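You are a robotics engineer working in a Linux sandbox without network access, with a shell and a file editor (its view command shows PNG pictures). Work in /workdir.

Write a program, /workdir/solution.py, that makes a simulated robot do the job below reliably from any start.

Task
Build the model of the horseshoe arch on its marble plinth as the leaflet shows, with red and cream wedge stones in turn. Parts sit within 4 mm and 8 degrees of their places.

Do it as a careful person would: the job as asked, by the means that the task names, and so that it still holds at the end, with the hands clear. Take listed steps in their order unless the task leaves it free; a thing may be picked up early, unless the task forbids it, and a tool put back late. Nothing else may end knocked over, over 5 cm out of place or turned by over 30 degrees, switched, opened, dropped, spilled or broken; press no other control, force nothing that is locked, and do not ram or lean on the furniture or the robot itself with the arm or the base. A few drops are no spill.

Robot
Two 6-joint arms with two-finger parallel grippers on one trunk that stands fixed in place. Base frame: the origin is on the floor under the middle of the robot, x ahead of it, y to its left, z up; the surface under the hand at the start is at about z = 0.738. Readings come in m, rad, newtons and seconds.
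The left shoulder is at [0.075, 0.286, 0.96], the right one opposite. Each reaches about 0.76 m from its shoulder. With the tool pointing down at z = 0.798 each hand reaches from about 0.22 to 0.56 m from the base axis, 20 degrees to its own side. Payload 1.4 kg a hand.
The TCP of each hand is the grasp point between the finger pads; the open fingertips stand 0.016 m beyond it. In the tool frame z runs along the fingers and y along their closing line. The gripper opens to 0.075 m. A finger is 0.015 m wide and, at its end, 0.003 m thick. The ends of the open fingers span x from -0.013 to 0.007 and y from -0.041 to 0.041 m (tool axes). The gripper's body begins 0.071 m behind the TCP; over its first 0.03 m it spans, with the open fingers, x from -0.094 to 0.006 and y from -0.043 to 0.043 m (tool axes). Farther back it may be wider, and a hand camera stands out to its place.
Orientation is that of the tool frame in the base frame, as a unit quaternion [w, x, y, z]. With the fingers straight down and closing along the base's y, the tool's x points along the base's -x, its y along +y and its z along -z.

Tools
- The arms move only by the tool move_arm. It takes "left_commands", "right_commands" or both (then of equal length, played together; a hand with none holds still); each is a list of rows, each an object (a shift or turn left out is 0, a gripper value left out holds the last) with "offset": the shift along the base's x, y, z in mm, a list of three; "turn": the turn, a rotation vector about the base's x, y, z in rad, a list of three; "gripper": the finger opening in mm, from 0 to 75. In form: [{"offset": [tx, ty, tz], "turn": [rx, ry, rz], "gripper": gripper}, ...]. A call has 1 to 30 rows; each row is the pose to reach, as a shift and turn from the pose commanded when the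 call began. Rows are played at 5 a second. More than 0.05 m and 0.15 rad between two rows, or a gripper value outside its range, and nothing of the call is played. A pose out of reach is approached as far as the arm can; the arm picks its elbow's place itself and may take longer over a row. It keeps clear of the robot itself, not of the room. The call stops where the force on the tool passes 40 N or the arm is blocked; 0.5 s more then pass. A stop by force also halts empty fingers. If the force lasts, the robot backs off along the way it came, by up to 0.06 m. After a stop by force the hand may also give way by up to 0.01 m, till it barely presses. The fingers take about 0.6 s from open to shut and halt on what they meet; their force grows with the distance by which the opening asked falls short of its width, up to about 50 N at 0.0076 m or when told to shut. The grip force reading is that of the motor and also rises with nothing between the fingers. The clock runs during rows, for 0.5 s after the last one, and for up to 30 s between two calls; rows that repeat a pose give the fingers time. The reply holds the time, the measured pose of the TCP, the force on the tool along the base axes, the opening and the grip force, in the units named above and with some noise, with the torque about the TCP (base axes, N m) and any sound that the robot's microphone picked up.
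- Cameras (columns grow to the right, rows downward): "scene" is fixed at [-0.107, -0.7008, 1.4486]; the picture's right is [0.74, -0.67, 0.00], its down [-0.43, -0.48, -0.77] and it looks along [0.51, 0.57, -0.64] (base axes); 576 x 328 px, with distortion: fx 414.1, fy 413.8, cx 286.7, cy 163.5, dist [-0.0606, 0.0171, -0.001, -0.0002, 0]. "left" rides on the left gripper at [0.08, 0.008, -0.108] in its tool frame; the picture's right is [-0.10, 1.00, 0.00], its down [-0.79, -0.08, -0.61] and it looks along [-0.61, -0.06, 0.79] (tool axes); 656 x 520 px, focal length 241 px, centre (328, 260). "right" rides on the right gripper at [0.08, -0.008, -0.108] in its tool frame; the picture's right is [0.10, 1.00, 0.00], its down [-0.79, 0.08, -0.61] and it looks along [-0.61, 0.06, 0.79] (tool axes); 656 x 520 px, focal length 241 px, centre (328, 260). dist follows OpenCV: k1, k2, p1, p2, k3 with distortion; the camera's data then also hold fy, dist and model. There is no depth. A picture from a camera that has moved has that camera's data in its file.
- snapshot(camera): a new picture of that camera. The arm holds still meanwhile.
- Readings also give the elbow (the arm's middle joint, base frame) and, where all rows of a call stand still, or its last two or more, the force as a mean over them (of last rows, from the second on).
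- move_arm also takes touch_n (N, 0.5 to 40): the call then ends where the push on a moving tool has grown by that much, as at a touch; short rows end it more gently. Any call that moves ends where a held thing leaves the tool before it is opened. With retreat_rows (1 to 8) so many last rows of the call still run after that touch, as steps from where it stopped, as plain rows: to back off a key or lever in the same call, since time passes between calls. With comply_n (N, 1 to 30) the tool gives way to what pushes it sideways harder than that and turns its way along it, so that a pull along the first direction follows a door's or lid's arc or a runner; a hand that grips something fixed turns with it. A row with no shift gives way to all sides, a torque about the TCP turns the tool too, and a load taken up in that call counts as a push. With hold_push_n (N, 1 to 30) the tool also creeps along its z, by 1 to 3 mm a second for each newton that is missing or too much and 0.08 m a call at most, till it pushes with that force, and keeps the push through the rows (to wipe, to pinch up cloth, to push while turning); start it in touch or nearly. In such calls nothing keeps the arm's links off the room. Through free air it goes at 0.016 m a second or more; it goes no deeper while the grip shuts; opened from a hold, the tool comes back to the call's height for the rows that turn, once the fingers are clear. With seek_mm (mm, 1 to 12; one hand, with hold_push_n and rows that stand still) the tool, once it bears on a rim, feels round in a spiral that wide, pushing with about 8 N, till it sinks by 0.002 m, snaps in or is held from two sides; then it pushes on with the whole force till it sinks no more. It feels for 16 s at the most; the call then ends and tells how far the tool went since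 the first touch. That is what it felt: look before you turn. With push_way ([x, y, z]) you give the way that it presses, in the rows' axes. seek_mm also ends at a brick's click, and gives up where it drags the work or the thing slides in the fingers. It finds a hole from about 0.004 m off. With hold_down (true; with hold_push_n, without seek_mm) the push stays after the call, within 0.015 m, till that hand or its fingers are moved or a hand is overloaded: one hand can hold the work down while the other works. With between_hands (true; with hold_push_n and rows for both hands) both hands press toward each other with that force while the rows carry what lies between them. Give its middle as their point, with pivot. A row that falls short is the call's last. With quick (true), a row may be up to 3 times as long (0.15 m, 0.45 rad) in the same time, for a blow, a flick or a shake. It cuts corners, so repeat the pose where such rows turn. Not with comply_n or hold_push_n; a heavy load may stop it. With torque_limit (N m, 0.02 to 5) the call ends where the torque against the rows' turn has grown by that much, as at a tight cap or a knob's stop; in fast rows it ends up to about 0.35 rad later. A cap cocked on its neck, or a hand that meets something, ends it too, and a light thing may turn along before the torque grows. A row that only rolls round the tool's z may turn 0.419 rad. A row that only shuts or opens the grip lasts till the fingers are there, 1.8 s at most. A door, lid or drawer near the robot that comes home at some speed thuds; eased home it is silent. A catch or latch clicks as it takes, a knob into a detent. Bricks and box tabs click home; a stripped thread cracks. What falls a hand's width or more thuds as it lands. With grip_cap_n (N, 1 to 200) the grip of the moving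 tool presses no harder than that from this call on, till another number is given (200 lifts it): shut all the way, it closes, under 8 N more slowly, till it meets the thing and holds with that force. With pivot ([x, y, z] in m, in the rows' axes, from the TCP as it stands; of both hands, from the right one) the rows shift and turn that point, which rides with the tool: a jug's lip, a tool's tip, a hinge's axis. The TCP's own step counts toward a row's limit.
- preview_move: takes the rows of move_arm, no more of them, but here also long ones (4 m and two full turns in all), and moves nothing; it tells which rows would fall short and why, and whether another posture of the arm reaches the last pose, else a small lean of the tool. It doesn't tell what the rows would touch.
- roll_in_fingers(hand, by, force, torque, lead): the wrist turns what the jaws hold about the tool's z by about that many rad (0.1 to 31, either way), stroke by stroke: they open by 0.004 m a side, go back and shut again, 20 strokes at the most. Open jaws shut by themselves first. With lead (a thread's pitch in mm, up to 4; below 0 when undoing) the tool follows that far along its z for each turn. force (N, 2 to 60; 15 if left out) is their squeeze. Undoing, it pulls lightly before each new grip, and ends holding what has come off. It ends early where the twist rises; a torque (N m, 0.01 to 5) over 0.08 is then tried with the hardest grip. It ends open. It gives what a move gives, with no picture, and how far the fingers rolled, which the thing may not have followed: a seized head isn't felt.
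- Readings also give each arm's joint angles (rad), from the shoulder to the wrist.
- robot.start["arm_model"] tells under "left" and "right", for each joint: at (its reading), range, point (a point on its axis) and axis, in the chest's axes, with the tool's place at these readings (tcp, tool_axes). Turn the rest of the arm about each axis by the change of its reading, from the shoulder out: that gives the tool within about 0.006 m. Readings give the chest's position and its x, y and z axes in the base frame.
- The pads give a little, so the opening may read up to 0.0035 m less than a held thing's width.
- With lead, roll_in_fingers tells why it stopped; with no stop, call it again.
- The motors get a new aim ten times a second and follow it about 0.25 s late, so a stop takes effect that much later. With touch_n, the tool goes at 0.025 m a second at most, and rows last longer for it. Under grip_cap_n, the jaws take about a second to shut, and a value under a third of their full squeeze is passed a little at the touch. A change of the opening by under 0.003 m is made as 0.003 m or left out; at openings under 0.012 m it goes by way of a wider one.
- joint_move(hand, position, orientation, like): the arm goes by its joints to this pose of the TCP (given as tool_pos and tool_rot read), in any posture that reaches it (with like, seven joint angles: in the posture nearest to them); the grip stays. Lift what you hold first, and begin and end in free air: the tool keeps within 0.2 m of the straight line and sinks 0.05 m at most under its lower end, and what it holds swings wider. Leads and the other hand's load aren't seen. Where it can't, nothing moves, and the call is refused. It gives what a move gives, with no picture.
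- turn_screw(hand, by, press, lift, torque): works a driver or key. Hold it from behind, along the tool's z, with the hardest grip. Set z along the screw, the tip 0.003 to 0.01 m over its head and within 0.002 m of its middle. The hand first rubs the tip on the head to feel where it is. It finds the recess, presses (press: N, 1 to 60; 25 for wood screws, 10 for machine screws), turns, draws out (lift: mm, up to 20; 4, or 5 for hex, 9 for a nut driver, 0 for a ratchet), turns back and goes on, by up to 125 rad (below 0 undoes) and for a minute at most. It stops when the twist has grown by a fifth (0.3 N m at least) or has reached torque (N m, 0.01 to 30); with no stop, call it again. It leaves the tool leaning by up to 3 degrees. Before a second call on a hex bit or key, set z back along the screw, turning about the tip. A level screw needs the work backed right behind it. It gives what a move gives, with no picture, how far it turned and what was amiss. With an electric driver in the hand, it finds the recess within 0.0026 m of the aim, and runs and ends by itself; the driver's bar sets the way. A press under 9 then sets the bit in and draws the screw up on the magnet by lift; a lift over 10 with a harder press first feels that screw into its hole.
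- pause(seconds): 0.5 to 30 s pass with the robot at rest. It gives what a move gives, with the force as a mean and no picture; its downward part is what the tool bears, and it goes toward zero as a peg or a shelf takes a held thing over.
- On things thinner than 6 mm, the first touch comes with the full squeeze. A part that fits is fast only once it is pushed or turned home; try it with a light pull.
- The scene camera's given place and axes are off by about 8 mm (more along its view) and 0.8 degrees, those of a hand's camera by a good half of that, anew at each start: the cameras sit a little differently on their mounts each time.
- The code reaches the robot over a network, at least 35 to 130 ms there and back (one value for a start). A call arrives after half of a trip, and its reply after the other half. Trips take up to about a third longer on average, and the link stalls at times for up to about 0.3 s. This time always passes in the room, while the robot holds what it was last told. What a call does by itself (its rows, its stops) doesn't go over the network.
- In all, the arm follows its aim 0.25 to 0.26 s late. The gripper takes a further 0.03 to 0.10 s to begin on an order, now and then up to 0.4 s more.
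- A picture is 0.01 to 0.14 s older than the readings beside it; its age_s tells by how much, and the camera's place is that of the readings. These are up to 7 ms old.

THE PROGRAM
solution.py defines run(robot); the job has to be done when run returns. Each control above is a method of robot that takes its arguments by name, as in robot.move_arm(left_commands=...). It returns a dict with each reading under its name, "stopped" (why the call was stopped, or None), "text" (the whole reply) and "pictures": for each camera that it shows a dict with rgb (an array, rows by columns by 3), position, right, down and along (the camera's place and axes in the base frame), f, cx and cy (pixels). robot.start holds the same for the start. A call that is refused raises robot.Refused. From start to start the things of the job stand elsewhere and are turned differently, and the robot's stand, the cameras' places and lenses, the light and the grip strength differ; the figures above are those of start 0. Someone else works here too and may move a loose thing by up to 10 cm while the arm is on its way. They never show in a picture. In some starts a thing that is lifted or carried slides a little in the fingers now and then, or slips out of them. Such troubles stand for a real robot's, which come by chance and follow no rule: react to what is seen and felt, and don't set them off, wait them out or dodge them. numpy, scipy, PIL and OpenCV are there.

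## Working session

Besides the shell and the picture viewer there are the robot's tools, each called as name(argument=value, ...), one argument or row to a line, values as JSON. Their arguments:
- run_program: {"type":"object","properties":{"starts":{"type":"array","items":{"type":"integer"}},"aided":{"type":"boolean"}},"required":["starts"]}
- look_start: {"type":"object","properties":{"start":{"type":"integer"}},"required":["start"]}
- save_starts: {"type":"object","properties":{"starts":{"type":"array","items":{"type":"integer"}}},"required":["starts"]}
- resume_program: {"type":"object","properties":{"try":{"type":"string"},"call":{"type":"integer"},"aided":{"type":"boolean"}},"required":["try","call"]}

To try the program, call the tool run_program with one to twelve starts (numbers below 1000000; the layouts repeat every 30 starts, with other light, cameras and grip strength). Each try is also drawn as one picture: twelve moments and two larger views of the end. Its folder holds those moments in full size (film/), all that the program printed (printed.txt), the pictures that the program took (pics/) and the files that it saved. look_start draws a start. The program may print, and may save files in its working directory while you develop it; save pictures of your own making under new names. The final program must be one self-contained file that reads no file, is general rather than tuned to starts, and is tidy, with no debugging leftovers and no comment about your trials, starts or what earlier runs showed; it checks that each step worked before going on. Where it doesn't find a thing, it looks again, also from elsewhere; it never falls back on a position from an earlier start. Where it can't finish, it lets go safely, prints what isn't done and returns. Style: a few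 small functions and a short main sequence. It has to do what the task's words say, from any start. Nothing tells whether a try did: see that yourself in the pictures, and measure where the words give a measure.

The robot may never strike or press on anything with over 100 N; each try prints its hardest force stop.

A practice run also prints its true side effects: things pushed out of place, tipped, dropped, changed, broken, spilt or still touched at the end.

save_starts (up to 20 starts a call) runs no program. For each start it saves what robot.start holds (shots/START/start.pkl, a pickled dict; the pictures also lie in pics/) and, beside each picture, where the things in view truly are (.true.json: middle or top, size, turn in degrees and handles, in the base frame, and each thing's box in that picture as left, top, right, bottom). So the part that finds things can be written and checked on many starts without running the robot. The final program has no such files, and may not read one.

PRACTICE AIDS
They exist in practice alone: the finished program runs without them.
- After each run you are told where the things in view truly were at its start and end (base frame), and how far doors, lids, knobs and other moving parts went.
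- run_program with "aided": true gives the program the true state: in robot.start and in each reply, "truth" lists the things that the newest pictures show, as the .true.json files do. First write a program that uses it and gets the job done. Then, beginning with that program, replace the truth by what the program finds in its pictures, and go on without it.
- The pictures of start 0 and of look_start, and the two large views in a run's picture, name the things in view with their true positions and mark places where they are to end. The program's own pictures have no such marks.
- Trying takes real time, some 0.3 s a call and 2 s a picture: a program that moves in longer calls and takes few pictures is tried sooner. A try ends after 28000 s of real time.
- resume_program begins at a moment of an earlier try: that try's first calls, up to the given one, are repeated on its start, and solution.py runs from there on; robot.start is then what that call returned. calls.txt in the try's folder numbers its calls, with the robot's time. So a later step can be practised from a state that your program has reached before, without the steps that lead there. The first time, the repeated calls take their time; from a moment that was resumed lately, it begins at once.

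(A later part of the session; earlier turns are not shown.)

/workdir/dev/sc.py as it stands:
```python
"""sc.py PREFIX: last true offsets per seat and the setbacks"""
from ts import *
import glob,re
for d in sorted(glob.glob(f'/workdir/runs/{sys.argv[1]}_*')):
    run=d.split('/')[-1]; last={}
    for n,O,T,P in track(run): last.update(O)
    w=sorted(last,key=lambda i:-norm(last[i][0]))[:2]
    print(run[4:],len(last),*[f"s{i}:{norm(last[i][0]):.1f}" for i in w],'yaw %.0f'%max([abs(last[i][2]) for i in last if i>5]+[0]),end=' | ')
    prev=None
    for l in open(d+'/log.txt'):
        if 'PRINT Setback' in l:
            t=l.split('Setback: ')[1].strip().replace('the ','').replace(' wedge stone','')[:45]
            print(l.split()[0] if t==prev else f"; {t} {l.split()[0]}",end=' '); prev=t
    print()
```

run_program(
  starts=[213,218,201,223,224,225,226,227,228,229,230,231],
  aided=true,
)

```text
start 213: the program ran to its end; ended at 1420 s after 681 calls; force stops 0; side effects: none; picture: runs/040_start213/film.png
truly, at the start (base frame, m): marble plinth middle [0.605, 0.116, 0.821], turned -84.0 degrees; column foot middle [0.584, 0.389, 0.749], turned -99.0 degrees; column shaft middle [0.393, 0.157, 0.776], turned 53.0 degrees; column capital middle [0.647, 0.545, 0.754], turned -156.0 degrees; springer block middle [0.5, 0.45, 0.759], turned -152.0 degrees; column foot middle [0.719, -0.263, 0.749], turned -75.0 degrees; column shaft middle [0.563, -0.122, 0.776], turned 64.0 degrees; column capital middle [0.639, -0.168, 0.754], turned -146.0 degrees; springer block middle [0.561, -0.206, 0.759], turned 109.0 degrees; tympanum panel middle [0.478, 0.583, 0.786], turned 141.0 degrees; red wedge stone middle [0.465, 0.278, 0.754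], turned -118.0 degrees; cream wedge stone middle [0.45, 0.036, 0.754], turned -63.0 degrees; red wedge stone middle [0.636, 0.342, 0.754], turned -95.0 degrees; cream wedge stone middle [0.487, -0.165, 0.754], turned -81.0 degrees; red wedge stone middle [0.461, 0.13, 0.754], turned -74.0 degrees; cream wedge stone middle [0.567, 0.31, 0.754], turned -120.0 degrees
truly, at the end (base frame, m): marble plinth middle [0.565, 0.118, 0.821], turned -82.0 degrees; column foot middle [0.554, 0.189, 0.771], turned -121.0 degrees; column shaft middle [0.554, 0.189, 0.814], turned 44.0 degrees; column capital middle [0.554, 0.189, 0.861], turned 139.0 degrees; springer block middle [0.555, 0.185, 0.891], turned 98.0 degrees; column foot middle [0.576, 0.047, 0.771], turned -50.0 degrees; column shaft middle [0.575, 0.046, 0.814], turned 89.0 degrees; column capital middle [0.575, 0.046, 0.861], turned -139.0 degrees; springer block middle [0.574, 0.051, 0.891], turned -82.0 degrees; tympanum panel middle [0.564, 0.117, 0.926], turned 98.0 degrees; red wedge stone middle [0.553, 0.191, 0.922], turned -81.0 degrees; cream wedge stone middle [0.568, 0.093, 0.979], turned -81.0 degrees; red wedge stone middle [0.564, 0.118, 0.983], turned 100.0 degrees; cream wedge stone middle [0.573, 0.054, 0.946], turned 98.0 degrees; red wedge stone middle [0.57, 0.07, 0.965], turned -82.0 degrees; cream wedge stone middle [0.56, 0.143, 0.978], turned 99.0 degrees
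0 setbacks; calls 681 pics 241 cpu 219 MB 343 real 1773; The arch is built.

start 218: the program ran to its end; ended at 1236 s after 559 calls; force stops 0; side effects: none; picture: runs/040_start218/film.png
truly, at the start (base frame, m): marble plinth middle [0.498, -0.05, 0.826], turned -104.0 degrees; column foot middle [0.547, 0.173, 0.754], turned 56.0 degrees; column shaft middle [0.434, 0.362, 0.781], turned -95.0 degrees; column capital middle [0.586, 0.268, 0.758], turned 89.0 degrees; springer block middle [0.51, 0.381, 0.764], turned 8.0 degrees; column foot middle [0.606, -0.15, 0.754], turned -178.0 degrees; column shaft middle [0.625, -0.238, 0.781], turned 34.0 degrees; column capital middle [0.362, -0.198, 0.758], turned 8.0 degrees; springer block middle [0.459, -0.415, 0.764], turned -165.0 degrees; tympanum panel middle [0.351, 0.39, 0.791], turned 67.0 degrees; red wedge stone middle [0.447, 0.246, 0.759], turned -86.0 degrees; cream wedge stone middle [0.467, -0.272, 0.759], turned -118.0 degrees; red wedge stone middle [0.517, 0.256, 0.759], turned -83.0 degrees; cream wedge stone middle [0.366, -0.292, 0.759], turned -116.0 degrees; red wedge stone middle [0.387, -0.065, 0.759], turned -78.0 degrees; cream wedge stone middle [0.427, 0.168, 0.759], turned -102.0 degrees
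truly, at the end (base frame, m): marble plinth middle [0.467, -0.102, 0.826], turned -105.0 degrees; column foot middle [0.485, -0.032, 0.776], turned 68.0 degrees; column shaft middle [0.485, -0.032, 0.819], turned -124.0 degrees; column capital middle [0.485, -0.032, 0.866], turned 43.0 degrees; springer block middle [0.484, -0.037, 0.896], turned 75.0 degrees; column foot middle [0.449, -0.172, 0.776], turned -39.0 degrees; column shaft middle [0.449, -0.172, 0.819], turned 47.0 degrees; column capital middle [0.449, -0.172, 0.866], turned 45.0 degrees; springer block middle [0.45, -0.168, 0.896], turned -104.0 degrees; tympanum panel middle [0.467, -0.103, 0.931], turned -104.0 degrees; red wedge stone middle [0.485, -0.031, 0.927], turned -104.0 degrees; cream wedge stone middle [0.473, -0.078, 0.983], turned 76.0 degrees; red wedge stone middle [0.455, -0.149, 0.97], turned 76.0 degrees; cream wedge stone middle [0.451, -0.165, 0.951], turned -104.0 degrees; red wedge stone middle [0.466, -0.102, 0.988], turned 76.0 degrees; cream wedge stone middle [0.46, -0.127, 0.983], turned 76.0 degrees
2 setbacks; calls 559 pics 194 cpu 224 MB 255 real 1609; The arch is built.

start 201: the program ran to its end; ended at 1355 s after 610 calls; force stops 0; side effects: none; picture: runs/040_start201/film.png
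truly, at the start (base frame, m): marble plinth middle [0.496, -0.044, 0.826], turned -101.0 degrees; column foot middle [0.416, 0.283, 0.754], turned -69.0 degrees; column shaft middle [0.526, 0.35, 0.781], turned -64.0 degrees; column capital middle [0.429, 0.183, 0.758], turned -64.0 degrees; springer block middle [0.713, 0.264, 0.764], turned -145.0 degrees; column foot middle [0.37, -0.399, 0.754], turned -61.0 degrees; column shaft middle [0.591, -0.063, 0.781], turned -122.0 degrees; column capital middle [0.633, -0.336, 0.758], turned -171.0 degrees; springer block middle [0.474, -0.29, 0.764], turned 59.0 degrees; tympanum panel middle [0.533, 0.288, 0.791], turned 173.0 degrees; red wedge stone middle [0.34, 0.152, 0.759], turned -100.0 degrees; cream wedge stone middle [0.417, -0.24, 0.759], turned -104.0 degrees; red wedge stone middle [0.582, 0.222, 0.759], turned -89.0 degrees; cream wedge stone middle [0.456, -0.398, 0.759], turned -124.0 degrees; red wedge stone middle [0.34, -0.099, 0.759], turned -94.0 degrees; cream wedge stone middle [0.4, 0.105, 0.759], turned -126.0 degrees
truly, at the end (base frame, m): marble plinth middle [0.496, -0.044, 0.826], turned -101.0 degrees; column shaft middle [0.51, 0.027, 0.819], turned -58.0 degrees; column capital middle [0.51, 0.027, 0.866], turned -71.0 degrees; springer block middle [0.483, -0.111, 0.896], turned -101.0 degrees; column foot middle [0.483, -0.114, 0.776], turned -172.0 degrees; column shaft middle [0.482, -0.115, 0.819], turned -108.0 degrees; column capital middle [0.482, -0.115, 0.866], turned -150.0 degrees; springer block middle [0.509, 0.022, 0.896], turned 79.0 degrees; tympanum panel middle [0.496, -0.045, 0.931], turned 79.0 degrees; red wedge stone middle [0.51, 0.028, 0.927], turned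 -100.0 degrees; cream wedge stone middle [0.483, -0.107, 0.951], turned -101.0 degrees; red wedge stone middle [0.488, -0.091, 0.97], turned -101.0 degrees; cream wedge stone middle [0.5, -0.019, 0.983], turned 79.0 degrees; red wedge stone middle [0.482, -0.116, 0.927], turned -101.0 degrees; cream wedge stone middle [0.492, -0.07, 0.983], turned -101.0 degrees; red wedge stone middle [0.497, -0.045, 0.988], turned 79.0 degrees
2 setbacks; calls 610 pics 213 cpu 224 MB 281 real 1728; The arch is built.

start 223: the program ran to its end; ended at 1536 s after 723 calls; force stops 0; side effects: none; picture: runs/040_start223/film.png
truly, at the start (base frame, m): marble plinth middle [0.517, -0.072, 0.82], turned -85.0 degrees; column foot middle [0.638, 0.109, 0.748], turned -142.0 degrees; column shaft middle [0.546, 0.121, 0.775], turned 10.0 degrees; column capital middle [0.576, 0.301, 0.752], turned 172.0 degrees; springer block middle [0.65, 0.348, 0.758], turned 144.0 degrees; column foot middle [0.55, -0.258, 0.748], turned 20.0 degrees; column shaft middle [0.417, -0.418, 0.775], turned 126.0 degrees; column capital middle [0.65, -0.249, 0.752], turned 33.0 degrees; springer block middle [0.546, -0.45, 0.758], turned 109.0 degrees; tympanum panel middle [0.368, 0.309, 0.785], turned -146.0 degrees; red wedge stone middle [0.38, 0.123, 0.753], turned -60.0 degrees; cream wedge stone middle [0.499, -0.325, 0.753], turned -103.0 degrees; red wedge stone middle [0.587, 0.215, 0.753], turned -56.0 degrees; cream wedge stone middle [0.472, -0.249, 0.753], turned -59.0 degrees; red wedge stone middle [0.405, -0.156, 0.753], turned -57.0 degrees; cream wedge stone middle [0.491, 0.142, 0.753], turned -78.0 degrees
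truly, at the end (base frame, m): marble plinth middle [0.506, -0.076, 0.82], turned -96.0 degrees; column foot middle [0.514, -0.005, 0.77], turned -131.0 degrees; column shaft middle [0.513, -0.004, 0.813], turned -6.0 degrees; column capital middle [0.513, -0.005, 0.86], turned 115.0 degrees; springer block middle [0.514, -0.009, 0.89], turned 84.0 degrees; column foot middle [0.499, -0.148, 0.77], turned -123.0 degrees; column shaft middle [0.498, -0.148, 0.813], turned 140.0 degrees; column capital middle [0.498, -0.148, 0.86], turned 24.0 degrees; springer block middle [0.499, -0.144, 0.89], turned -97.0 degrees; tympanum panel middle [0.507, -0.076, 0.925], turned -96.0 degrees; red wedge stone middle [0.515, -0.002, 0.921], turned -96.0 degrees; cream wedge stone middle [0.5, -0.14, 0.945], turned -98.0 degrees; red wedge stone middle [0.502, -0.124, 0.964], turned 83.0 degrees; cream wedge stone middle [0.513, -0.012, 0.945], turned 84.0 degrees; red wedge stone middle [0.507, -0.076, 0.982], turned 83.0 degrees; cream wedge stone middle [0.504, -0.101, 0.977], turned -97.0 degrees
3 setbacks; calls 723 pics 262 cpu 226 MB 270 real 2179; The arch is built.

start 224: the program ran to its end; ended at 1266 s after 561 calls; force stops 0; side effects: none; picture: runs/040_start224/film.png
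truly, at the start (base frame, m): marble plinth middle [0.429, -0.009, 0.823], turned -130.0 degrees; column foot middle [0.587, 0.328, 0.751], turned -80.0 degrees; column shaft middle [0.52, 0.235, 0.778], turned -42.0 degrees; column capital middle [0.587, 0.023, 0.755], turned -142.0 degrees; springer block middle [0.69, 0.373, 0.761], turned -39.0 degrees; column foot middle [0.493, -0.109, 0.751], turned 109.0 degrees; column shaft middle [0.357, 0.048, 0.778], turned 73.0 degrees; column capital middle [0.233, -0.269, 0.755], turned 77.0 degrees; springer block middle [0.319, -0.337, 0.761], turned 117.0 degrees; tympanum panel middle [0.679, 0.212, 0.787], turned -20.0 degrees; red wedge stone middle [0.415, 0.233, 0.756], turned -106.0 degrees; cream wedge stone middle [0.216, 0.0, 0.756], turned -124.0 degrees; red wedge stone middle [0.63, 0.11, 0.756], turned -127.0 degrees; cream wedge stone middle [0.27, -0.118, 0.756], turned -111.0 degrees; red wedge stone middle [0.321, 0.0, 0.756], turned -126.0 degrees; cream wedge stone middle [0.456, 0.155, 0.756], turned -132.0 degrees
truly, at the end (base frame, m): marble plinth middle [0.429, -0.009, 0.823], turned -130.0 degrees; column foot middle [0.475, 0.046, 0.773], turned 26.0 degrees; column shaft middle [0.475, 0.046, 0.816], turned -53.0 degrees; column capital middle [0.475, 0.046, 0.863], turned -61.0 degrees; springer block middle [0.472, 0.043, 0.893], turned 50.0 degrees; column foot middle [0.383, -0.064, 0.773], turned -80.0 degrees; column shaft middle [0.383, -0.065, 0.816], turned 114.0 degrees; column capital middle [0.383, -0.065, 0.863], turned -47.0 degrees; springer block middle [0.386, -0.061, 0.893], turned -130.0 degrees; tympanum panel middle [0.429, -0.009, 0.928], turned 50.0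 degrees; red wedge stone middle [0.476, 0.048, 0.924], turned -130.0 degrees; cream wedge stone middle [0.47, 0.04, 0.948], turned 50.0 degrees; red wedge stone middle [0.63, 0.11, 0.756], turned -126.0 degrees; cream wedge stone middle [0.389, -0.058, 0.948], turned -130.0 degrees; red wedge stone middle [0.46, 0.027, 0.967], turned 50.0 degrees; cream wedge stone middle [0.456, 0.155, 0.756], turned -132.0 degrees
13 setbacks; calls 561 pics 181 cpu 231 MB 270 real 1618; Not in place: red wedge stone, cream wedge stone, cream wedge stone, red wedge stone

start 225: the program ran to its end; ended at 1358 s after 622 calls; force stops 0; side effects: none; picture: runs/040_start225/film.png
truly, at the start (base frame, m): marble plinth middle [0.552, -0.12, 0.829], turned -92.0 degrees; column foot middle [0.661, -0.189, 0.757], turned 1.0 degrees; column shaft middle [0.538, 0.081, 0.784], turned -168.0 degrees; column capital middle [0.695, 0.16, 0.761], turned 88.0 degrees; springer block middle [0.421, 0.208, 0.767], turned 85.0 degrees; column foot middle [0.438, -0.013, 0.757], turned 59.0 degrees; column shaft middle [0.548, -0.313, 0.784], turned 175.0 degrees; column capital middle [0.431, -0.5, 0.761], turned -51.0 degrees; springer block middle [0.563, -0.515, 0.767], turned 104.0 degrees; tympanum panel middle [0.661, -0.052, 0.793], turned 96.0 degrees; red wedge stone middle [0.429, 0.133, 0.761], turned -101.0 degrees; cream wedge stone middle [0.415, -0.241, 0.761], turned -71.0 degrees; red wedge stone middle [0.593, 0.185, 0.761], turned -62.0 degrees; cream wedge stone middle [0.502, -0.401, 0.761], turned -88.0 degrees; red wedge stone middle [0.396, -0.135, 0.761], turned -108.0 degrees; cream wedge stone middle [0.48, 0.097, 0.761], turned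 -91.0 degrees
truly, at the end (base frame, m): marble plinth middle [0.512, -0.124, 0.829], turned -104.0 degrees; column shaft middle [0.529, -0.055, 0.822], turned -176.0 degrees; column capital middle [0.529, -0.054, 0.869], turned 36.0 degrees; springer block middle [0.528, -0.059, 0.899], turned 76.0 degrees; column foot middle [0.494, -0.194, 0.779], turned 37.0 degrees; column shaft middle [0.494, -0.194, 0.822], turned -162.0 degrees; column capital middle [0.493, -0.194, 0.869], turned -8.0 degrees; springer block middle [0.495, -0.19, 0.899], turned -104.0 degrees; tympanum panel middle [0.512, -0.124, 0.933], turned 76.0 degrees; red wedge stone middle [0.529, -0.053, 0.929], turned -104.0 degrees; cream wedge stone middle [0.505, -0.149, 0.985], turned 75.0 degrees; red wedge stone middle [0.499, -0.17, 0.973], turned -105.0 degrees; cream wedge stone middle [0.527, -0.062, 0.953], turned 76.0 degrees; red wedge stone middle [0.524, -0.078, 0.973], turned 76.0 degrees; cream wedge stone middle [0.517, -0.1, 0.986], turned -105.0 degrees; red wedge stone middle [0.512, -0.124, 0.99], turned 76.0 degrees
0 setbacks; calls 622 pics 215 cpu 222 MB 287 real 1703; The arch is built.

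start 226: the program ran to its end; ended at 1195 s after 539 calls; force stops 0; side effects: none; picture: runs/040_start226/film.png
truly, at the start (base frame, m): marble plinth middle [0.49, -0.047, 0.823], turned -89.0 degrees; column foot middle [0.59, 0.289, 0.751], turned -127.0 degrees; column shaft middle [0.641, 0.401, 0.778], turned -39.0 degrees; column capital middle [0.621, 0.026, 0.755], turned -26.0 degrees; springer block middle [0.475, 0.288, 0.761], turned 173.0 degrees; column foot middle [0.613, -0.159, 0.751], turned 127.0 degrees; column shaft middle [0.34, -0.323, 0.778], turned 121.0 degrees; column capital middle [0.411, -0.463, 0.755], turned -99.0 degrees; springer block middle [0.708, -0.326, 0.761], turned -140.0 degrees; tympanum panel middle [0.384, 0.244, 0.788], turned 75.0 degrees; red wedge stone middle [0.364, 0.093, 0.756], turned -64.0 degrees; cream wedge stone middle [0.453, -0.264, 0.756], turned -100.0 degrees; red wedge stone middle [0.619, 0.212, 0.756], turned -61.0 degrees; cream wedge stone middle [0.409, -0.351, 0.756], turned -99.0 degrees; red wedge stone middle [0.377, -0.102, 0.756], turned -83.0 degrees; cream wedge stone middle [0.511, 0.174, 0.756], turned -109.0 degrees
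truly, at the end (base frame, m): marble plinth middle [0.49, -0.047, 0.823], turned -89.0 degrees; column foot middle [0.489, 0.025, 0.773], turned -22.0 degrees; column shaft middle [0.489, 0.026, 0.816], turned -72.0 degrees; column capital middle [0.489, 0.026, 0.863], turned -24.0 degrees; springer block middle [0.489, 0.021, 0.893], turned 91.0 degrees; column foot middle [0.492, -0.119, 0.773], turned 132.0 degrees; column shaft middle [0.491, -0.119, 0.816], turned 73.0 degrees; column capital middle [0.491, -0.119, 0.863], turned -58.0 degrees; springer block middle [0.491, -0.115, 0.893], turned -89.0 degrees; tympanum panel middle [0.49, -0.047, 0.928], turned 91.0 degrees; red wedge stone middle [0.488, 0.027, 0.924], turned -89.0 degrees; cream wedge stone middle [0.49, -0.112, 0.948], turned -90.0 degrees; red wedge stone middle [0.49, -0.047, 0.985], turned 90.0 degrees; cream wedge stone middle [0.489, -0.022, 0.98], turned 91.0 degrees; red wedge stone middle [0.49, -0.121, 0.924], turned -89.0 degrees; cream wedge stone middle [0.49, -0.073, 0.98], turned 91.0 degrees
1 setbacks; calls 539 pics 192 cpu 207 MB 281 real 1560; The arch is built.

start 227: the program ran to its end; ended at 1224 s after 562 calls; force stops 0; side effects: none; picture: runs/040_start227/film.png
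truly, at the start (base frame, m): marble plinth middle [0.483, 0.025, 0.815], turned 83.0 degrees; column foot middle [0.579, 0.054, 0.743], turned 171.0 degrees; column shaft middle [0.645, 0.382, 0.77], turned -96.0 degrees; column capital middle [0.537, 0.29, 0.747], turned 6.0 degrees; springer block middle [0.626, 0.461, 0.753], turned -11.0 degrees; column foot middle [0.693, -0.285, 0.743], turned 124.0 degrees; column shaft middle [0.532, -0.15, 0.77], turned -5.0 degrees; column capital middle [0.339, -0.362, 0.747], turned -148.0 degrees; springer block middle [0.446, -0.425, 0.753], turned -23.0 degrees; tympanum panel middle [0.434, 0.475, 0.779], turned -165.0 degrees; red wedge stone middle [0.426, 0.286, 0.748], turned -85.0 degrees; cream wedge stone middle [0.47, -0.181, 0.748], turned -108.0 degrees; red wedge stone middle [0.553, 0.215, 0.748], turned -122.0 degrees; cream wedge stone middle [0.382, -0.279, 0.748], turned -103.0 degrees; red wedge stone middle [0.363, -0.011, 0.748], turned -64.0 degrees; cream wedge stone middle [0.423, 0.21, 0.748], turned -122.0 degrees
truly, at the end (base frame, m): marble plinth middle [0.462, 0.003, 0.815], turned 83.0 degrees; column foot middle [0.469, 0.075, 0.765], turned 163.0 degrees; column shaft middle [0.469, 0.075, 0.808], turned -134.0 degrees; column capital middle [0.47, 0.075, 0.855], turned -19.0 degrees; springer block middle [0.454, -0.064, 0.885], turned -96.0 degrees; column foot middle [0.453, -0.069, 0.765], turned 162.0 degrees; column shaft middle [0.453, -0.069, 0.808], turned 23.0 degrees; column capital middle [0.453, -0.068, 0.855], turned -48.0 degrees; springer block middle [0.469, 0.071, 0.885], turned 84.0 degrees; tympanum panel middle [0.461, 0.002, 0.92], turned 84.0 degrees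; red wedge stone middle [0.469, 0.076, 0.916], turned -96.0 degrees; cream wedge stone middle [0.464, 0.028, 0.972], turned 84.0 degrees; red wedge stone middle [0.456, -0.045, 0.959], turned 84.0 degrees; cream wedge stone middle [0.455, -0.061, 0.94], turned -97.0 degrees; red wedge stone middle [0.466, 0.05, 0.959], turned 84.0 degrees; cream wedge stone middle [0.458, -0.023, 0.972], turned 84.0 degrees
2 setbacks; calls 562 pics 197 cpu 202 MB 285 real 1606; The arch is built.

start 228: the program ran to its end; ended at 1139 s after 534 calls; force stops 0; side effects: none; picture: runs/040_start228/film.png
truly, at the start (base frame, m): marble plinth middle [0.459, -0.007, 0.815], turned -99.0 degrees; column foot middle [0.58, 0.029, 0.743], turned 165.0 degrees; column shaft middle [0.553, -0.119, 0.77], turned 130.0 degrees; column capital middle [0.551, 0.377, 0.747], turned 1.0 degrees; springer block middle [0.736, 0.256, 0.753], turned 142.0 degrees; column foot middle [0.566, -0.282, 0.743], turned -88.0 degrees; column shaft middle [0.605, -0.216, 0.77], turned -23.0 degrees; column capital middle [0.526, -0.438, 0.747], turned 33.0 degrees; springer block middle [0.471, -0.223, 0.753], turned 104.0 degrees; tympanum panel middle [0.426, 0.305, 0.779], turned 17.0 degrees; red wedge stone middle [0.321, 0.182, 0.748], turned -94.0 degrees; cream wedge stone middle [0.322, -0.132, 0.748], turned -117.0 degrees; red wedge stone middle [0.532, 0.227, 0.748], turned -92.0 degrees; cream wedge stone middle [0.49, -0.337, 0.748], turned -129.0 degrees; red wedge stone middle [0.317, -0.064, 0.748], turned -94.0 degrees; cream wedge stone middle [0.389, 0.193, 0.748], turned -67.0 degrees
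truly, at the end (base frame, m): marble plinth middle [0.459, -0.007, 0.815], turned -99.0 degrees; column foot middle [0.47, 0.064, 0.765], turned -167.0 degrees; column shaft middle [0.448, -0.078, 0.808], turned 138.0 degrees; column capital middle [0.47, 0.064, 0.855], turned -12.0 degrees; springer block middle [0.469, 0.06, 0.885], turned 80.0 degrees; column foot middle [0.449, -0.078, 0.765], turned 152.0 degrees; column shaft middle [0.47, 0.063, 0.808], turned 1.0 degrees; column capital middle [0.448, -0.079, 0.855], turned 79.0 degrees; springer block middle [0.448, -0.074, 0.885], turned -99.0 degrees; tympanum panel middle [0.458, -0.007, 0.919], turned -99.0 degrees; red wedge stone middle [0.47, 0.067, 0.916], turned -98.0 degrees; cream wedge stone middle [0.454, -0.032, 0.972], turned -99.0 degrees; red wedge stone middle [0.451, -0.054, 0.959], turned 81.0 degrees; cream wedge stone middle [0.448, -0.07, 0.939], turned -99.0 degrees; red wedge stone middle [0.446, -0.08, 0.916], turned -99.0 degrees; cream wedge stone middle [0.462, 0.018, 0.972], turned 81.0 degrees
2 setbacks; calls 534 pics 190 cpu 151 MB 285 real 1430; The arch is built.

start 229: the program ran to its end; ended at 1137 s after 528 calls; force stops 0; side effects: none; picture: runs/040_start229/film.png
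truly, at the start (base frame, m): marble plinth middle [0.47, 0.053, 0.817], turned -82.0 degrees; column foot middle [0.435, 0.401, 0.745], turned -45.0 degrees; column shaft middle [0.569, 0.147, 0.772], turned 94.0 degrees; column capital middle [0.327, 0.364, 0.749], turned 33.0 degrees; springer block middle [0.54, 0.404, 0.755], turned 6.0 degrees; column foot middle [0.378, -0.314, 0.745], turned -42.0 degrees; column shaft middle [0.591, -0.257, 0.772], turned 165.0 degrees; column capital middle [0.365, -0.086, 0.749], turned -125.0 degrees; springer block middle [0.71, -0.139, 0.755], turned 0.0 degrees; tympanum panel middle [0.686, 0.51, 0.782], turned -40.0 degrees; red wedge stone middle [0.35, 0.208, 0.75], turned -102.0 degrees; cream wedge stone middle [0.512, -0.178, 0.75], turned -75.0 degrees; red wedge stone middle [0.529, 0.346, 0.75], turned -101.0 degrees; cream wedge stone middle [0.412, -0.217, 0.75], turned -99.0 degrees; red wedge stone middle [0.359, 0.009, 0.75], turned -73.0 degrees; cream wedge stone middle [0.451, 0.261, 0.75], turned -93.0 degrees
truly, at the end (base frame, m): marble plinth middle [0.47, 0.053, 0.817], turned -82.0 degrees; column foot middle [0.459, 0.124, 0.767], turned 127.0 degrees; column shaft middle [0.459, 0.125, 0.81], turned 97.0 degrees; column capital middle [0.459, 0.125, 0.857], turned 68.0 degrees; springer block middle [0.478, -0.014, 0.887], turned -82.0 degrees; column foot middle [0.479, -0.019, 0.767], turned -19.0 degrees; column shaft middle [0.479, -0.018, 0.81], turned -167.0 degrees; column capital middle [0.479, -0.018, 0.857], turned -117.0 degrees; springer block middle [0.46, 0.121, 0.887], turned 98.0 degrees; tympanum panel middle [0.469, 0.053, 0.922], turned -82.0 degrees; red wedge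 stone middle [0.458, 0.126, 0.918], turned -82.0 degrees; cream wedge stone middle [0.465, 0.078, 0.974], turned 98.0 degrees; red wedge stone middle [0.468, 0.053, 0.979], turned 98.0 degrees; cream wedge stone middle [0.473, 0.028, 0.974], turned 97.0 degrees; red wedge stone middle [0.476, 0.006, 0.961], turned -82.0 degrees; cream wedge stone middle [0.46, 0.117, 0.942], turned -82.0 degrees
0 setbacks; calls 528 pics 186 cpu 166 MB 276 real 1484; The arch is built.

start 230: the program ran to its end; ended at 1216 s after 584 calls; force stops 0; side effects: none; picture: runs/040_start230/film.png
truly, at the start (base frame, m): marble plinth middle [0.474, -0.055, 0.816], turned -94.0 degrees; column foot middle [0.288, -0.106, 0.744], turned -61.0 degrees; column shaft middle [0.491, 0.166, 0.771], turned 149.0 degrees; column capital middle [0.456, 0.353, 0.749], turned 163.0 degrees; springer block middle [0.445, 0.425, 0.754], turned -152.0 degrees; column foot middle [0.289, -0.418, 0.744], turned -165.0 degrees; column shaft middle [0.379, -0.167, 0.771], turned 2.0 degrees; column capital middle [0.433, -0.412, 0.749], turned 7.0 degrees; springer block middle [0.596, -0.456, 0.754], turned -18.0 degrees; tympanum panel middle [0.39, 0.212, 0.781], turned -2.0 degrees; red wedge stone middle [0.338, 0.106, 0.749], turned -99.0 degrees; cream wedge stone middle [0.393, -0.25, 0.749], turned -65.0 degrees; red wedge stone middle [0.591, 0.202, 0.749], turned -62.0 degrees; cream wedge stone middle [0.366, -0.334, 0.749], turned -116.0 degrees; red wedge stone middle [0.353, -0.087, 0.749], turned -82.0 degrees; cream wedge stone middle [0.395, 0.084, 0.749], turned -89.0 degrees
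truly, at the end (base frame, m): marble plinth middle [0.474, -0.055, 0.816], turned -94.0 degrees; column foot middle [0.479, 0.018, 0.766], turned 88.0 degrees; column shaft middle [0.478, 0.017, 0.809], turned 127.0 degrees; column capital middle [0.478, 0.017, 0.856], turned 100.0 degrees; springer block middle [0.478, 0.013, 0.886], turned 86.0 degrees; column foot middle [0.469, -0.126, 0.766], turned -137.0 degrees; column shaft middle [0.469, -0.126, 0.809], turned 14.0 degrees; column capital middle [0.469, -0.126, 0.856], turned 53.0 degrees; springer block middle [0.469, -0.122, 0.886], turned -93.0 degrees; tympanum panel middle [0.473, -0.055, 0.921], turned -94.0 degrees; red wedge stone middle [0.477, 0.02, 0.917], turned -93.0 degrees; cream wedge stone middle [0.477, 0.01, 0.941], turned 87.0 degrees; red wedge stone middle [0.474, -0.054, 0.978], turned -94.0 degrees; cream wedge stone middle [0.469, -0.119, 0.941], turned -94.0 degrees; red wedge stone middle [0.469, -0.102, 0.961], turned -94.0 degrees; cream wedge stone middle [0.471, -0.08, 0.973], turned 86.0 degrees
0 setbacks; calls 584 pics 212 cpu 173 MB 270 real 1670; The arch is built.

start 231: the program ran to its end; ended at 1172 s after 533 calls; force stops 0; side effects: none; picture: runs/040_start231/film.png
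truly, at the start (base frame, m): marble plinth middle [0.496, -0.044, 0.811], turned -101.0 degrees; column foot middle [0.416, 0.283, 0.739], turned -69.0 degrees; column shaft middle [0.526, 0.35, 0.766], turned -64.0 degrees; column capital middle [0.429, 0.183, 0.744], turned -64.0 degrees; springer block middle [0.713, 0.264, 0.749], turned -145.0 degrees; column foot middle [0.37, -0.399, 0.739], turned -61.0 degrees; column shaft middle [0.591, -0.063, 0.766], turned -122.0 degrees; column capital middle [0.633, -0.336, 0.744], turned -171.0 degrees; springer block middle [0.474, -0.29, 0.749], turned 59.0 degrees; tympanum panel middle [0.533, 0.288, 0.776], turned 173.0 degrees; red wedge stone middle [0.34, 0.152, 0.744], turned -100.0 degrees; cream wedge stone middle [0.417, -0.24, 0.744], turned -104.0 degrees; red wedge stone middle [0.582, 0.222, 0.744], turned -89.0 degrees; cream wedge stone middle [0.456, -0.398, 0.744], turned -124.0 degrees; red wedge stone middle [0.34, -0.099, 0.744], turned -94.0 degrees; cream wedge stone middle [0.4, 0.105, 0.744], turned -126.0 degrees
truly, at the end (base frame, m): marble plinth middle [0.496, -0.044, 0.811], turned -101.0 degrees; column foot middle [0.51, 0.026, 0.761], turned 55.0 degrees; column shaft middle [0.51, 0.027, 0.804], turned -61.0 degrees; column capital middle [0.51, 0.027, 0.851], turned -79.0 degrees; springer block middle [0.483, -0.111, 0.881], turned -101.0 degrees; column foot middle [0.483, -0.114, 0.761], turned -164.0 degrees; column shaft middle [0.482, -0.115, 0.804], turned -149.0 degrees; column capital middle [0.482, -0.115, 0.851], turned -155.0 degrees; springer block middle [0.509, 0.022, 0.881], turned 79.0 degrees; tympanum panel middle [0.496, -0.045, 0.916], turned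 79.0 degrees; red wedge stone middle [0.51, 0.029, 0.912], turned -101.0 degrees; cream wedge stone middle [0.484, -0.107, 0.936], turned -101.0 degrees; red wedge stone middle [0.488, -0.091, 0.956], turned -101.0 degrees; cream wedge stone middle [0.501, -0.019, 0.968], turned 79.0 degrees; red wedge stone middle [0.483, -0.117, 0.912], turned -101.0 degrees; cream wedge stone middle [0.492, -0.07, 0.968], turned 79.0 degrees
1 setbacks; calls 533 pics 186 cpu 172 MB 283 real 1551; The arch is built.
```

```bash
cd /workdir/dev; export OMP_NUM_THREADS=1; python sc.py 040 2>&1 | cut -c1-260; grep -n "SETBACK" ../runs/040_start224/log.txt | cut -c1-150
```

```text
start201 16 s15:1.4 s12:1.3 yaw 1 | ; red is not where it was 434 ; cream slipped out of fingers 536 
start213 15 s10:2.1 s13:1.8 yaw 2 | 
start218 17 s9:1.9 s12:1.7 yaw 1 | ; a pose was out of reach 154 ; red slipped out of fingers 294 
start223 16 s10:2.1 s14:1.2 yaw 2 | ; column shaft slid in fingers 173 ; red slid in fingers 538 544 
start224 13 s11:1.3 s10:1.3 yaw 0 | ; column shaft slipped out of fingers 93 ; column capital slipped out of fingers 195 ; springer block does not show where it was 257 ; a pose was out of reach 404 431 ; red slipped out of fingers 485 ; a pose was out of reac
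start225 15 s4:1.6 s13:1.5 yaw 1 | 
start226 17 s9:1.8 s11:1.5 yaw 1 | ; red does not show where it was 375 
start227 15 s10:2.1 s1:1.9 yaw 1 | ; springer block slid in fingers 204 ; springer block slipped out of fingers 230 
start228 15 s10:2.1 s9:1.9 yaw 1 | ; hand does not get to its place 38 ; springer block is not where it was 211 
start229 15 s10:2.1 s17:2.0 yaw 1 | 
start230 18 s10:3.1 s16:2.5 yaw 1 | 
start231 18 s9:1.8 s10:1.5 yaw 0 | ; red slipped out of fingers 497 
80:  93   219   44   !! SETBACK the column shaft slipped out of the fingers
168: 195   442   82   !! SETBACK the column capital slipped out of the fingers
230: 257   575   98   !! SETBACK the springer block does not show where it was
370: 404   875  148   !! SETBACK a pose was out of reach
399: 431   925  156   !! SETBACK a pose was out of reach
450: 485  1052  182   !! SETBACK the red wedge stone slipped out of the fingers
501: 537  1182  207   !! SETBACK a pose was out of reach
507: 542  1200  211   !! SETBACK a pose was out of reach
513: 547  1218  214   !! SETBACK a pose was out of reach
519: 549  1223  217   !! SETBACK a pose was out of reach
525: 554  1242  223   !! SETBACK a pose was out of reach
531: 559  1260  226   !! SETBACK a pose was out of reach
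537: 561  1266  231   !! SETBACK a pose was out of reach
```

```bash
cd /workdir/dev; export OMP_NUM_THREADS=1; ./lg.sh 040_start224 395 410 170; ./lg.sh 040_start224 425 436 170;  ./lg.sh 040_start224 520 562 170; python rp.py 040_start224 534 550 | cut -c1-330; sed -n 85,161p src/10_geometry.py
```

```text
396 pic134 r off [0.6 -1.1 3.2] [7 -5 1] w43.5 n18 red 0.89/0.4 tym 0.78/0.5
396 inspect [tympanum[437 -7] red[391 -63] red[483 50]] [right]
396 look_at [437 -7 920] [right] [244 152 1008]
398 pic135 r off [2.6 1 -3.7] [1 7 1] w43.5 n18 mar 0.94/0.3 tym 0.96/0.9 red 0.80/0.9 LOW shaft[482 48]
398 arch s8[-0.,-0.4,0.3]0m97 s9[-0.6,-0.1,0.1]0m80 s10[-0.2,-0.7,0.4]0m86
398 -> [[St(cream [277 64 751]) St(cream [478 42 943])] [884]]
398 pick St(cream [277 64 751]) 884 right tilt 16 grip [0 0 4] w30 cost 1.6 q [61 40 100 23 95 23]
400 find_plinth
400 pic136 r off [-1.4 3.5 5.1] [5 -1 3] w43.5 n18 mar 0.50/0.4 cre 0.85/1.0 red 0.74/1.0
404 !! SETBACK a pose was out of reach
404 PRINT Setback: a pose was out of reach
404 -> [[St(cream [278 -117 751]) St(cream [396 -57 943])] [848]]
404 pick St(cream [278 -117 751]) 848 right tilt 32 grip [0 0 4] w30 cost 1.7 q [35 11 155 -15 72 -29]
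406 pic137 r off [0.3 1.9 2.7] [-0 -2 -2] w43.5 n18 mar 0.60/0.4 cre 0.90/1.0 red 0.48/1.0
409 pic138 r off [0.3 -0.3 -0.6] [-0 2 1] w43.5 n18 mar 0.59/0.4 cre 0.95/1.0 red 0.52/1.0
425 pic144 r off [1 0.2 -3.9] [-2 7 -2] w43.5 n18 mar 0.93/0.3 cre 0.89/0.9 red 0.88/0.7
425 arch s8[-0.,-0.4,0.3]0m98 s9[-0.4,-0.4,0.5]0m89 s10[-0.3,-0.7,0.4]0m88 s11[-0.7,-0.,-0.2]0m90
425 -> [[St(cream [277 64 751]) St(cream [478 43 943])] [884]]
425 pick St(cream [277 64 751]) 884 right tilt 16 grip [0 0 4] w30 cost 3.6 q [61 40 100 23 95 23]
427 find_plinth
427 pic145 r off [-0.4 1.2 3.8] [7 -5 2] w43.5 n18 mar 0.48/0.4 cre 0.88/1.0 red 0.71/1.0
431 !! SETBACK a pose was out of reach
431 PRINT Setback: a pose was out of reach
431 -> [[St(cream [223 1 751]) St(cream [365 -222 751]) St(cream [478 43 943])] [855 884]]
431 pick St(cream [223 1 751]) 855 right tilt 10 grip [0 0 4] w30 cost 1.6 q [62 46 93 50 88 7]
433 pic146 r off [0.6 0.8 4.8] [3 -6 -8] w43.5 n18 mar 0.71/0.4 cre 0.89/1.0 cre 0.85/0.9
436 pic147 r off [-0 0.3 -0.7] [1 3 -0] w43.5 n18 mar 0.49/0.2 cre 0.95/1.0 cre 0.84/0.5
521 pic176 r off [-0.7 1.4 0.9] [2 2 -1] w29.5 n18 mar 0.36/0.0 red 0.92/0.8 cre 0.72/0.2 load [0.3 0 -0.2 -2.2 4.1 -3.1]
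523 pic177 r off [-0.5 0.9 0.7] [4 -1 -3] w29.5 n18 mar 0.62/0.0 red 0.90/0.8 cre 0.57/0.2 load [0.3 -0 -0.2 -2.6 3.4 -3.7]
523 advance_to right [-0 -0 1] [302 367 880] 0.0013
525 pic178 r off [0.9 0.8 -1.4] [2 5 -2] w29.5 n18 mar 0.83/0.1 red 0.79/0.5 tym 1.02/0.6 load [0.2 -0 -0.1 -2.6 1.1 -3.2]
530 pic179 r off [0 -0.3 2.5] [2 -2 -3] w43.5 n18 mar 1.04/0.0 red 0.86/1.0 tym 0.83/0.5
530 inspect [tympanum[436 -7] red[390 -62] red[483 50] cream[396 -56] cream[477 43] red[467 30]] [right]
530 look_at [441 -0 935] [right] [244 152 1008]
532 pic180 r off [1.5 -1.1 -2.2] [-4 5 -3] w43.5 n18 mar 0.76/0.3 cre 0.88/0.9 red 0.85/0.8
532 look_at [483 50 919] [left right] [244 152 1008]
535 pic181 l off [3.3 -0.8 -0.7] [0 3 1] w50.9 n18 mar 0.99/0.2 red 0.94/0.7 cre 0.88/0.5
535 arch s8[-0.1,-0.6,0.5]0m117 s9[-0.4,-0.4,0.5]1m75 s10[-0.4,-0.8,0.6]0m93 s11[-0.7,-0.3,0.,]0m93 s12[0.2,-0.8,0.1]0m88 s14[0.1,-0.5,-0.3]0m94
535 -> [[St(red [190 -125 751]) St(red [317 -282 751]) St(red [406 -44 962])] [859 845]]
535 pick St(red [190 -125 751]) 859 right tilt 34 grip [0 0 4] w30 cost 1.8 q [61 48 106 58 92 -5]
537 !! SETBACK a pose was out of reach
537 PRINT Setback: a pose was out of reach
537 -> [[St(red [190 -125 751]) St(red [281 -162 751]) St(red [406 -44 962])] [39 845]]
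537 pick St(red [190 -125 751]) 39 left tilt 46 grip [0 0 4] w30 cost 2.6 q [64 38 118 -9 56 -36]
542 !! SETBACK a pose was out of reach
542 PRINT Setback: a pose was out of reach
542 -> [[St(red [190 -125 751]) St(red [365 -222 751]) St(red [406 -44 962])] [856 845]]
542 pick St(red [190 -125 751]) 856 right tilt 16 grip [0 0 4] w30 cost 3.0 q [60 31 124 39 91 -6]
547 !! SETBACK a pose was out of reach
547 PRINT Setback: a pose was out of reach
547 -> [[St(red [190 -125 751]) St(red [317 -282 751]) St(red [406 -44 962])] [859 845]]
547 pick St(red [190 -125 751]) 859 right tilt 34 grip [0 0 4] w30 cost 4.1 q [61 48 106 58 92 -5]
549 !! SETBACK a pose was out of reach
549 PRINT Setback: a pose was out of reach
549 -> [[St(red [190 -125 751]) St(red [281 -162 751]) St(red [406 -44 962])] [39 845]]
549 pick St(red [190 -125 751]) 39 left tilt 46 grip [0 0 4] w30 cost 4.6 q [64 38 118 -9 56 -36]
554 !! SETBACK a pose was out of reach
554 PRINT Setback: a pose was out of reach
554 -> [[St(red [190 -125 751]) St(red [365 -222 751]) St(red [406 -44 962])] [856 845]]
554 pick St(red [190 -125 751]) 856 right tilt 16 grip [0 0 4] w30 cost 5.4 q [60 31 124 39 91 -6]
559 !! SETBACK a pose was out of reach
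559 PRINT Setback: a pose was out of reach
559 -> [[St(red [190 -125 751]) St(red [317 -282 751]) St(red [406 -44 962])] [859 845]]
559 pick St(red [190 -125 751]) 859 right tilt 34 grip [0 0 4] w30 cost 6.4 q [61 48 106 58 92 -5]
561 !! SETBACK a pose was out of reach
561 PRINT Setback: a pose was out of reach
561 PRINT Not in place: red wedge stone, cream wedge stone, cream wedge stone, red wedge stone
534 l 16 cmd [ 152 -405  -27] got [ 154 -406  -28] at [ 350   99 1010] F [ 3 -1  3] w50.9  
536 l 16 cmd [-152  405   27] got [-154  408   26] at [ 196  507 1036] F [ 0 -2 -2] w50.9  
537 r 28 cmd [  -8  400 -234] got [  12  432 -205] at [194 -85 834] F [-2 -5  1] w43.5  
539 r 25 cmd [ -11 -434  205] got [ -10 -432  205] at [ 185 -517 1039] F [-3  3 -4] w43.5  
541 l 30 cmd [  -1 -648 -145] got [  -2 -651 -142] at [ 194 -144  894] F [ 0 -2  2] w44.3  
542 l 7 cmd [-12  21 -85] got [ -2   6 -26] at [ 192 -138  868] F [0 0 1] w44.3  
544 l 30 cmd [-14 615 187] got [-15 614 187] at [ 177  476 1055] F [-2 -1 -4] w44.3  
545 l 2 cmd [ 18  29 -18] got [ 17  28 -16] at [ 194  504 1039] F [1 2 1] w44.3  
547 r 30 cmd [  -9  398 -231] got [   9  427 -190] at [193 -91 849] F [1 1 1] w43.5  
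549 r 7 cmd [-18 -28 -44] got [ 0 -1 -1] at [193 -92 848] F [-4 -5  1] w43.5  


def prism(profile, front, back):
    """The two rings of a prism with the given (x, z) profile."""
    x, z = np.array(profile, float).T
    return np.array([np.c_[x, 0 * x + y, z] for y in (front, back)]) * MM


def box(x, y, z):
    return prism([(x[0], z[0]), (x[1], z[0]), (x[1], z[1]), (x[0], z[1])], *y)


def body_edges(rings):
    """Each edge of a body as its two ends and the normals of the faces that meet there."""
    ahead, axis = np.roll(rings, -1, 1), unit(rings[-1].mean(0) - rings[0].mean(0))
    sense = np.sign(np.cross(rings[0], ahead[0]).sum(0) @ axis)
    walls = sense * unit(np.cross(ahead[:-1] - rings[:-1], rings[1:] - rings[:-1]))
    cap = np.broadcast_to(axis, walls[:1].shape)
    faces = np.concatenate([-cap, walls, cap])
    around = np.stack([rings, ahead, faces[:-1], faces[1:]], 2)
    along = np.stack([rings[:-1], rings[1:], walls, np.roll(walls, 1, 1)], 2)
    return np.concatenate([around, along]).reshape(-1, 4, 3)


def line_on(points, normal):
    """The edges of a line that is drawn on a face."""
    normals = np.broadcast_to(normal, points[1:].shape)
    return np.stack([points[:-1], points[1:], normals, normals], 1)


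def skin(corners, spacing):
    """Points spread over the convex hull of the corners."""
    triangles = corners[ConvexHull(corners).simplices]
    areas = norm(np.cross(*np.swapaxes(triangles[:, 1:] - triangles[:, :1], 0, 1)), axis=1)
    picks = RANDOM.choice(len(areas), int(areas.sum() / spacing ** 2), p=areas / areas.sum())
    return np.einsum("ij,ijk->ik", RANDOM.dirichlet([1, 1, 1], len(picks)), triangles[picks])


class Shape:
    """Points on the edges of a thing, and the convex pieces that it fills."""

    def __init__(self, bodies, lines=(), pieces=None, spacing=3 * MM):
        edges = np.concatenate([body_edges(body) for body in bodies] + list(lines))
        counts = np.ceil(norm(edges[:, 1] - edges[:, 0], axis=1) / spacing).astype(int)
        share = np.concatenate([(np.arange(n) + 0.5) / n for n in counts])[:, None]
        edges = np.repeat(edges, counts, 0)
        self.points = edges[:, 0] * (1 - share) + edges[:, 1] * share
        self.tangents, self.normals = unit(edges[:, 1] - edges[:, 0]), edges[:, 2:]
        fold = (edges[:, 2] * edges[:, 3]).sum(1)
        self.sharp = (fold < 0.9) | (fold > 0.99999)
        self.pieces = [piece.reshape(-1, 3) for piece in pieces or bodies]
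        self.planes = [np.unique(ConvexHull(p).equations.round(6), axis=0) for p in self.pieces]
        self.corners = np.concatenate(self.pieces)
        self.skin = np.concatenate([self.points] + [skin(p, spacing) for p in self.pieces])
        self.middle = (self.points.min(0) + self.points.max(0)) / 2
        self.radius = norm(self.corners - self.middle, axis=1).max()

    def hides(self, eye, points, margin):
        """Which of the points this shape, grown by the margin, hides from the eye."""
        rays = points - eye
        nearest = np.clip(rays @ (self.middle - eye) / (rays * rays).sum(1), 0, 1)
        close = norm(eye + rays * nearest[:, None] - self.middle, axis=1) < self.radius + margin
        hidden = np.zeros(len(points), bool)
        for planes in self.planes if close.any() else ():
            slope = rays[close] @ planes[:, :3].T + 1e-12
            cut = (margin - planes[:, :3] @ eye - planes[:, 3]) / slope
            enters = np.where(slope < 0, cut, 0).max(1).clip(min=0)
            hidden[close] |= enters < np.where(slope > 0, cut, 1).min(1).clip(max=1)
        return hidden

    def edges_seen(self, eye):
        """Indices of the edge points that show from the eye."""
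        facing = np.einsum("ijk,ik->ij", self.normals, unit(eye - self.points))
        seen = np.flatnonzero((facing.prod(1) < 0) | self.sharp & (facing.min(1) > 0.12))
        return seen[~self.hides(eye, self.points[seen], -0.4 * MM)]
```

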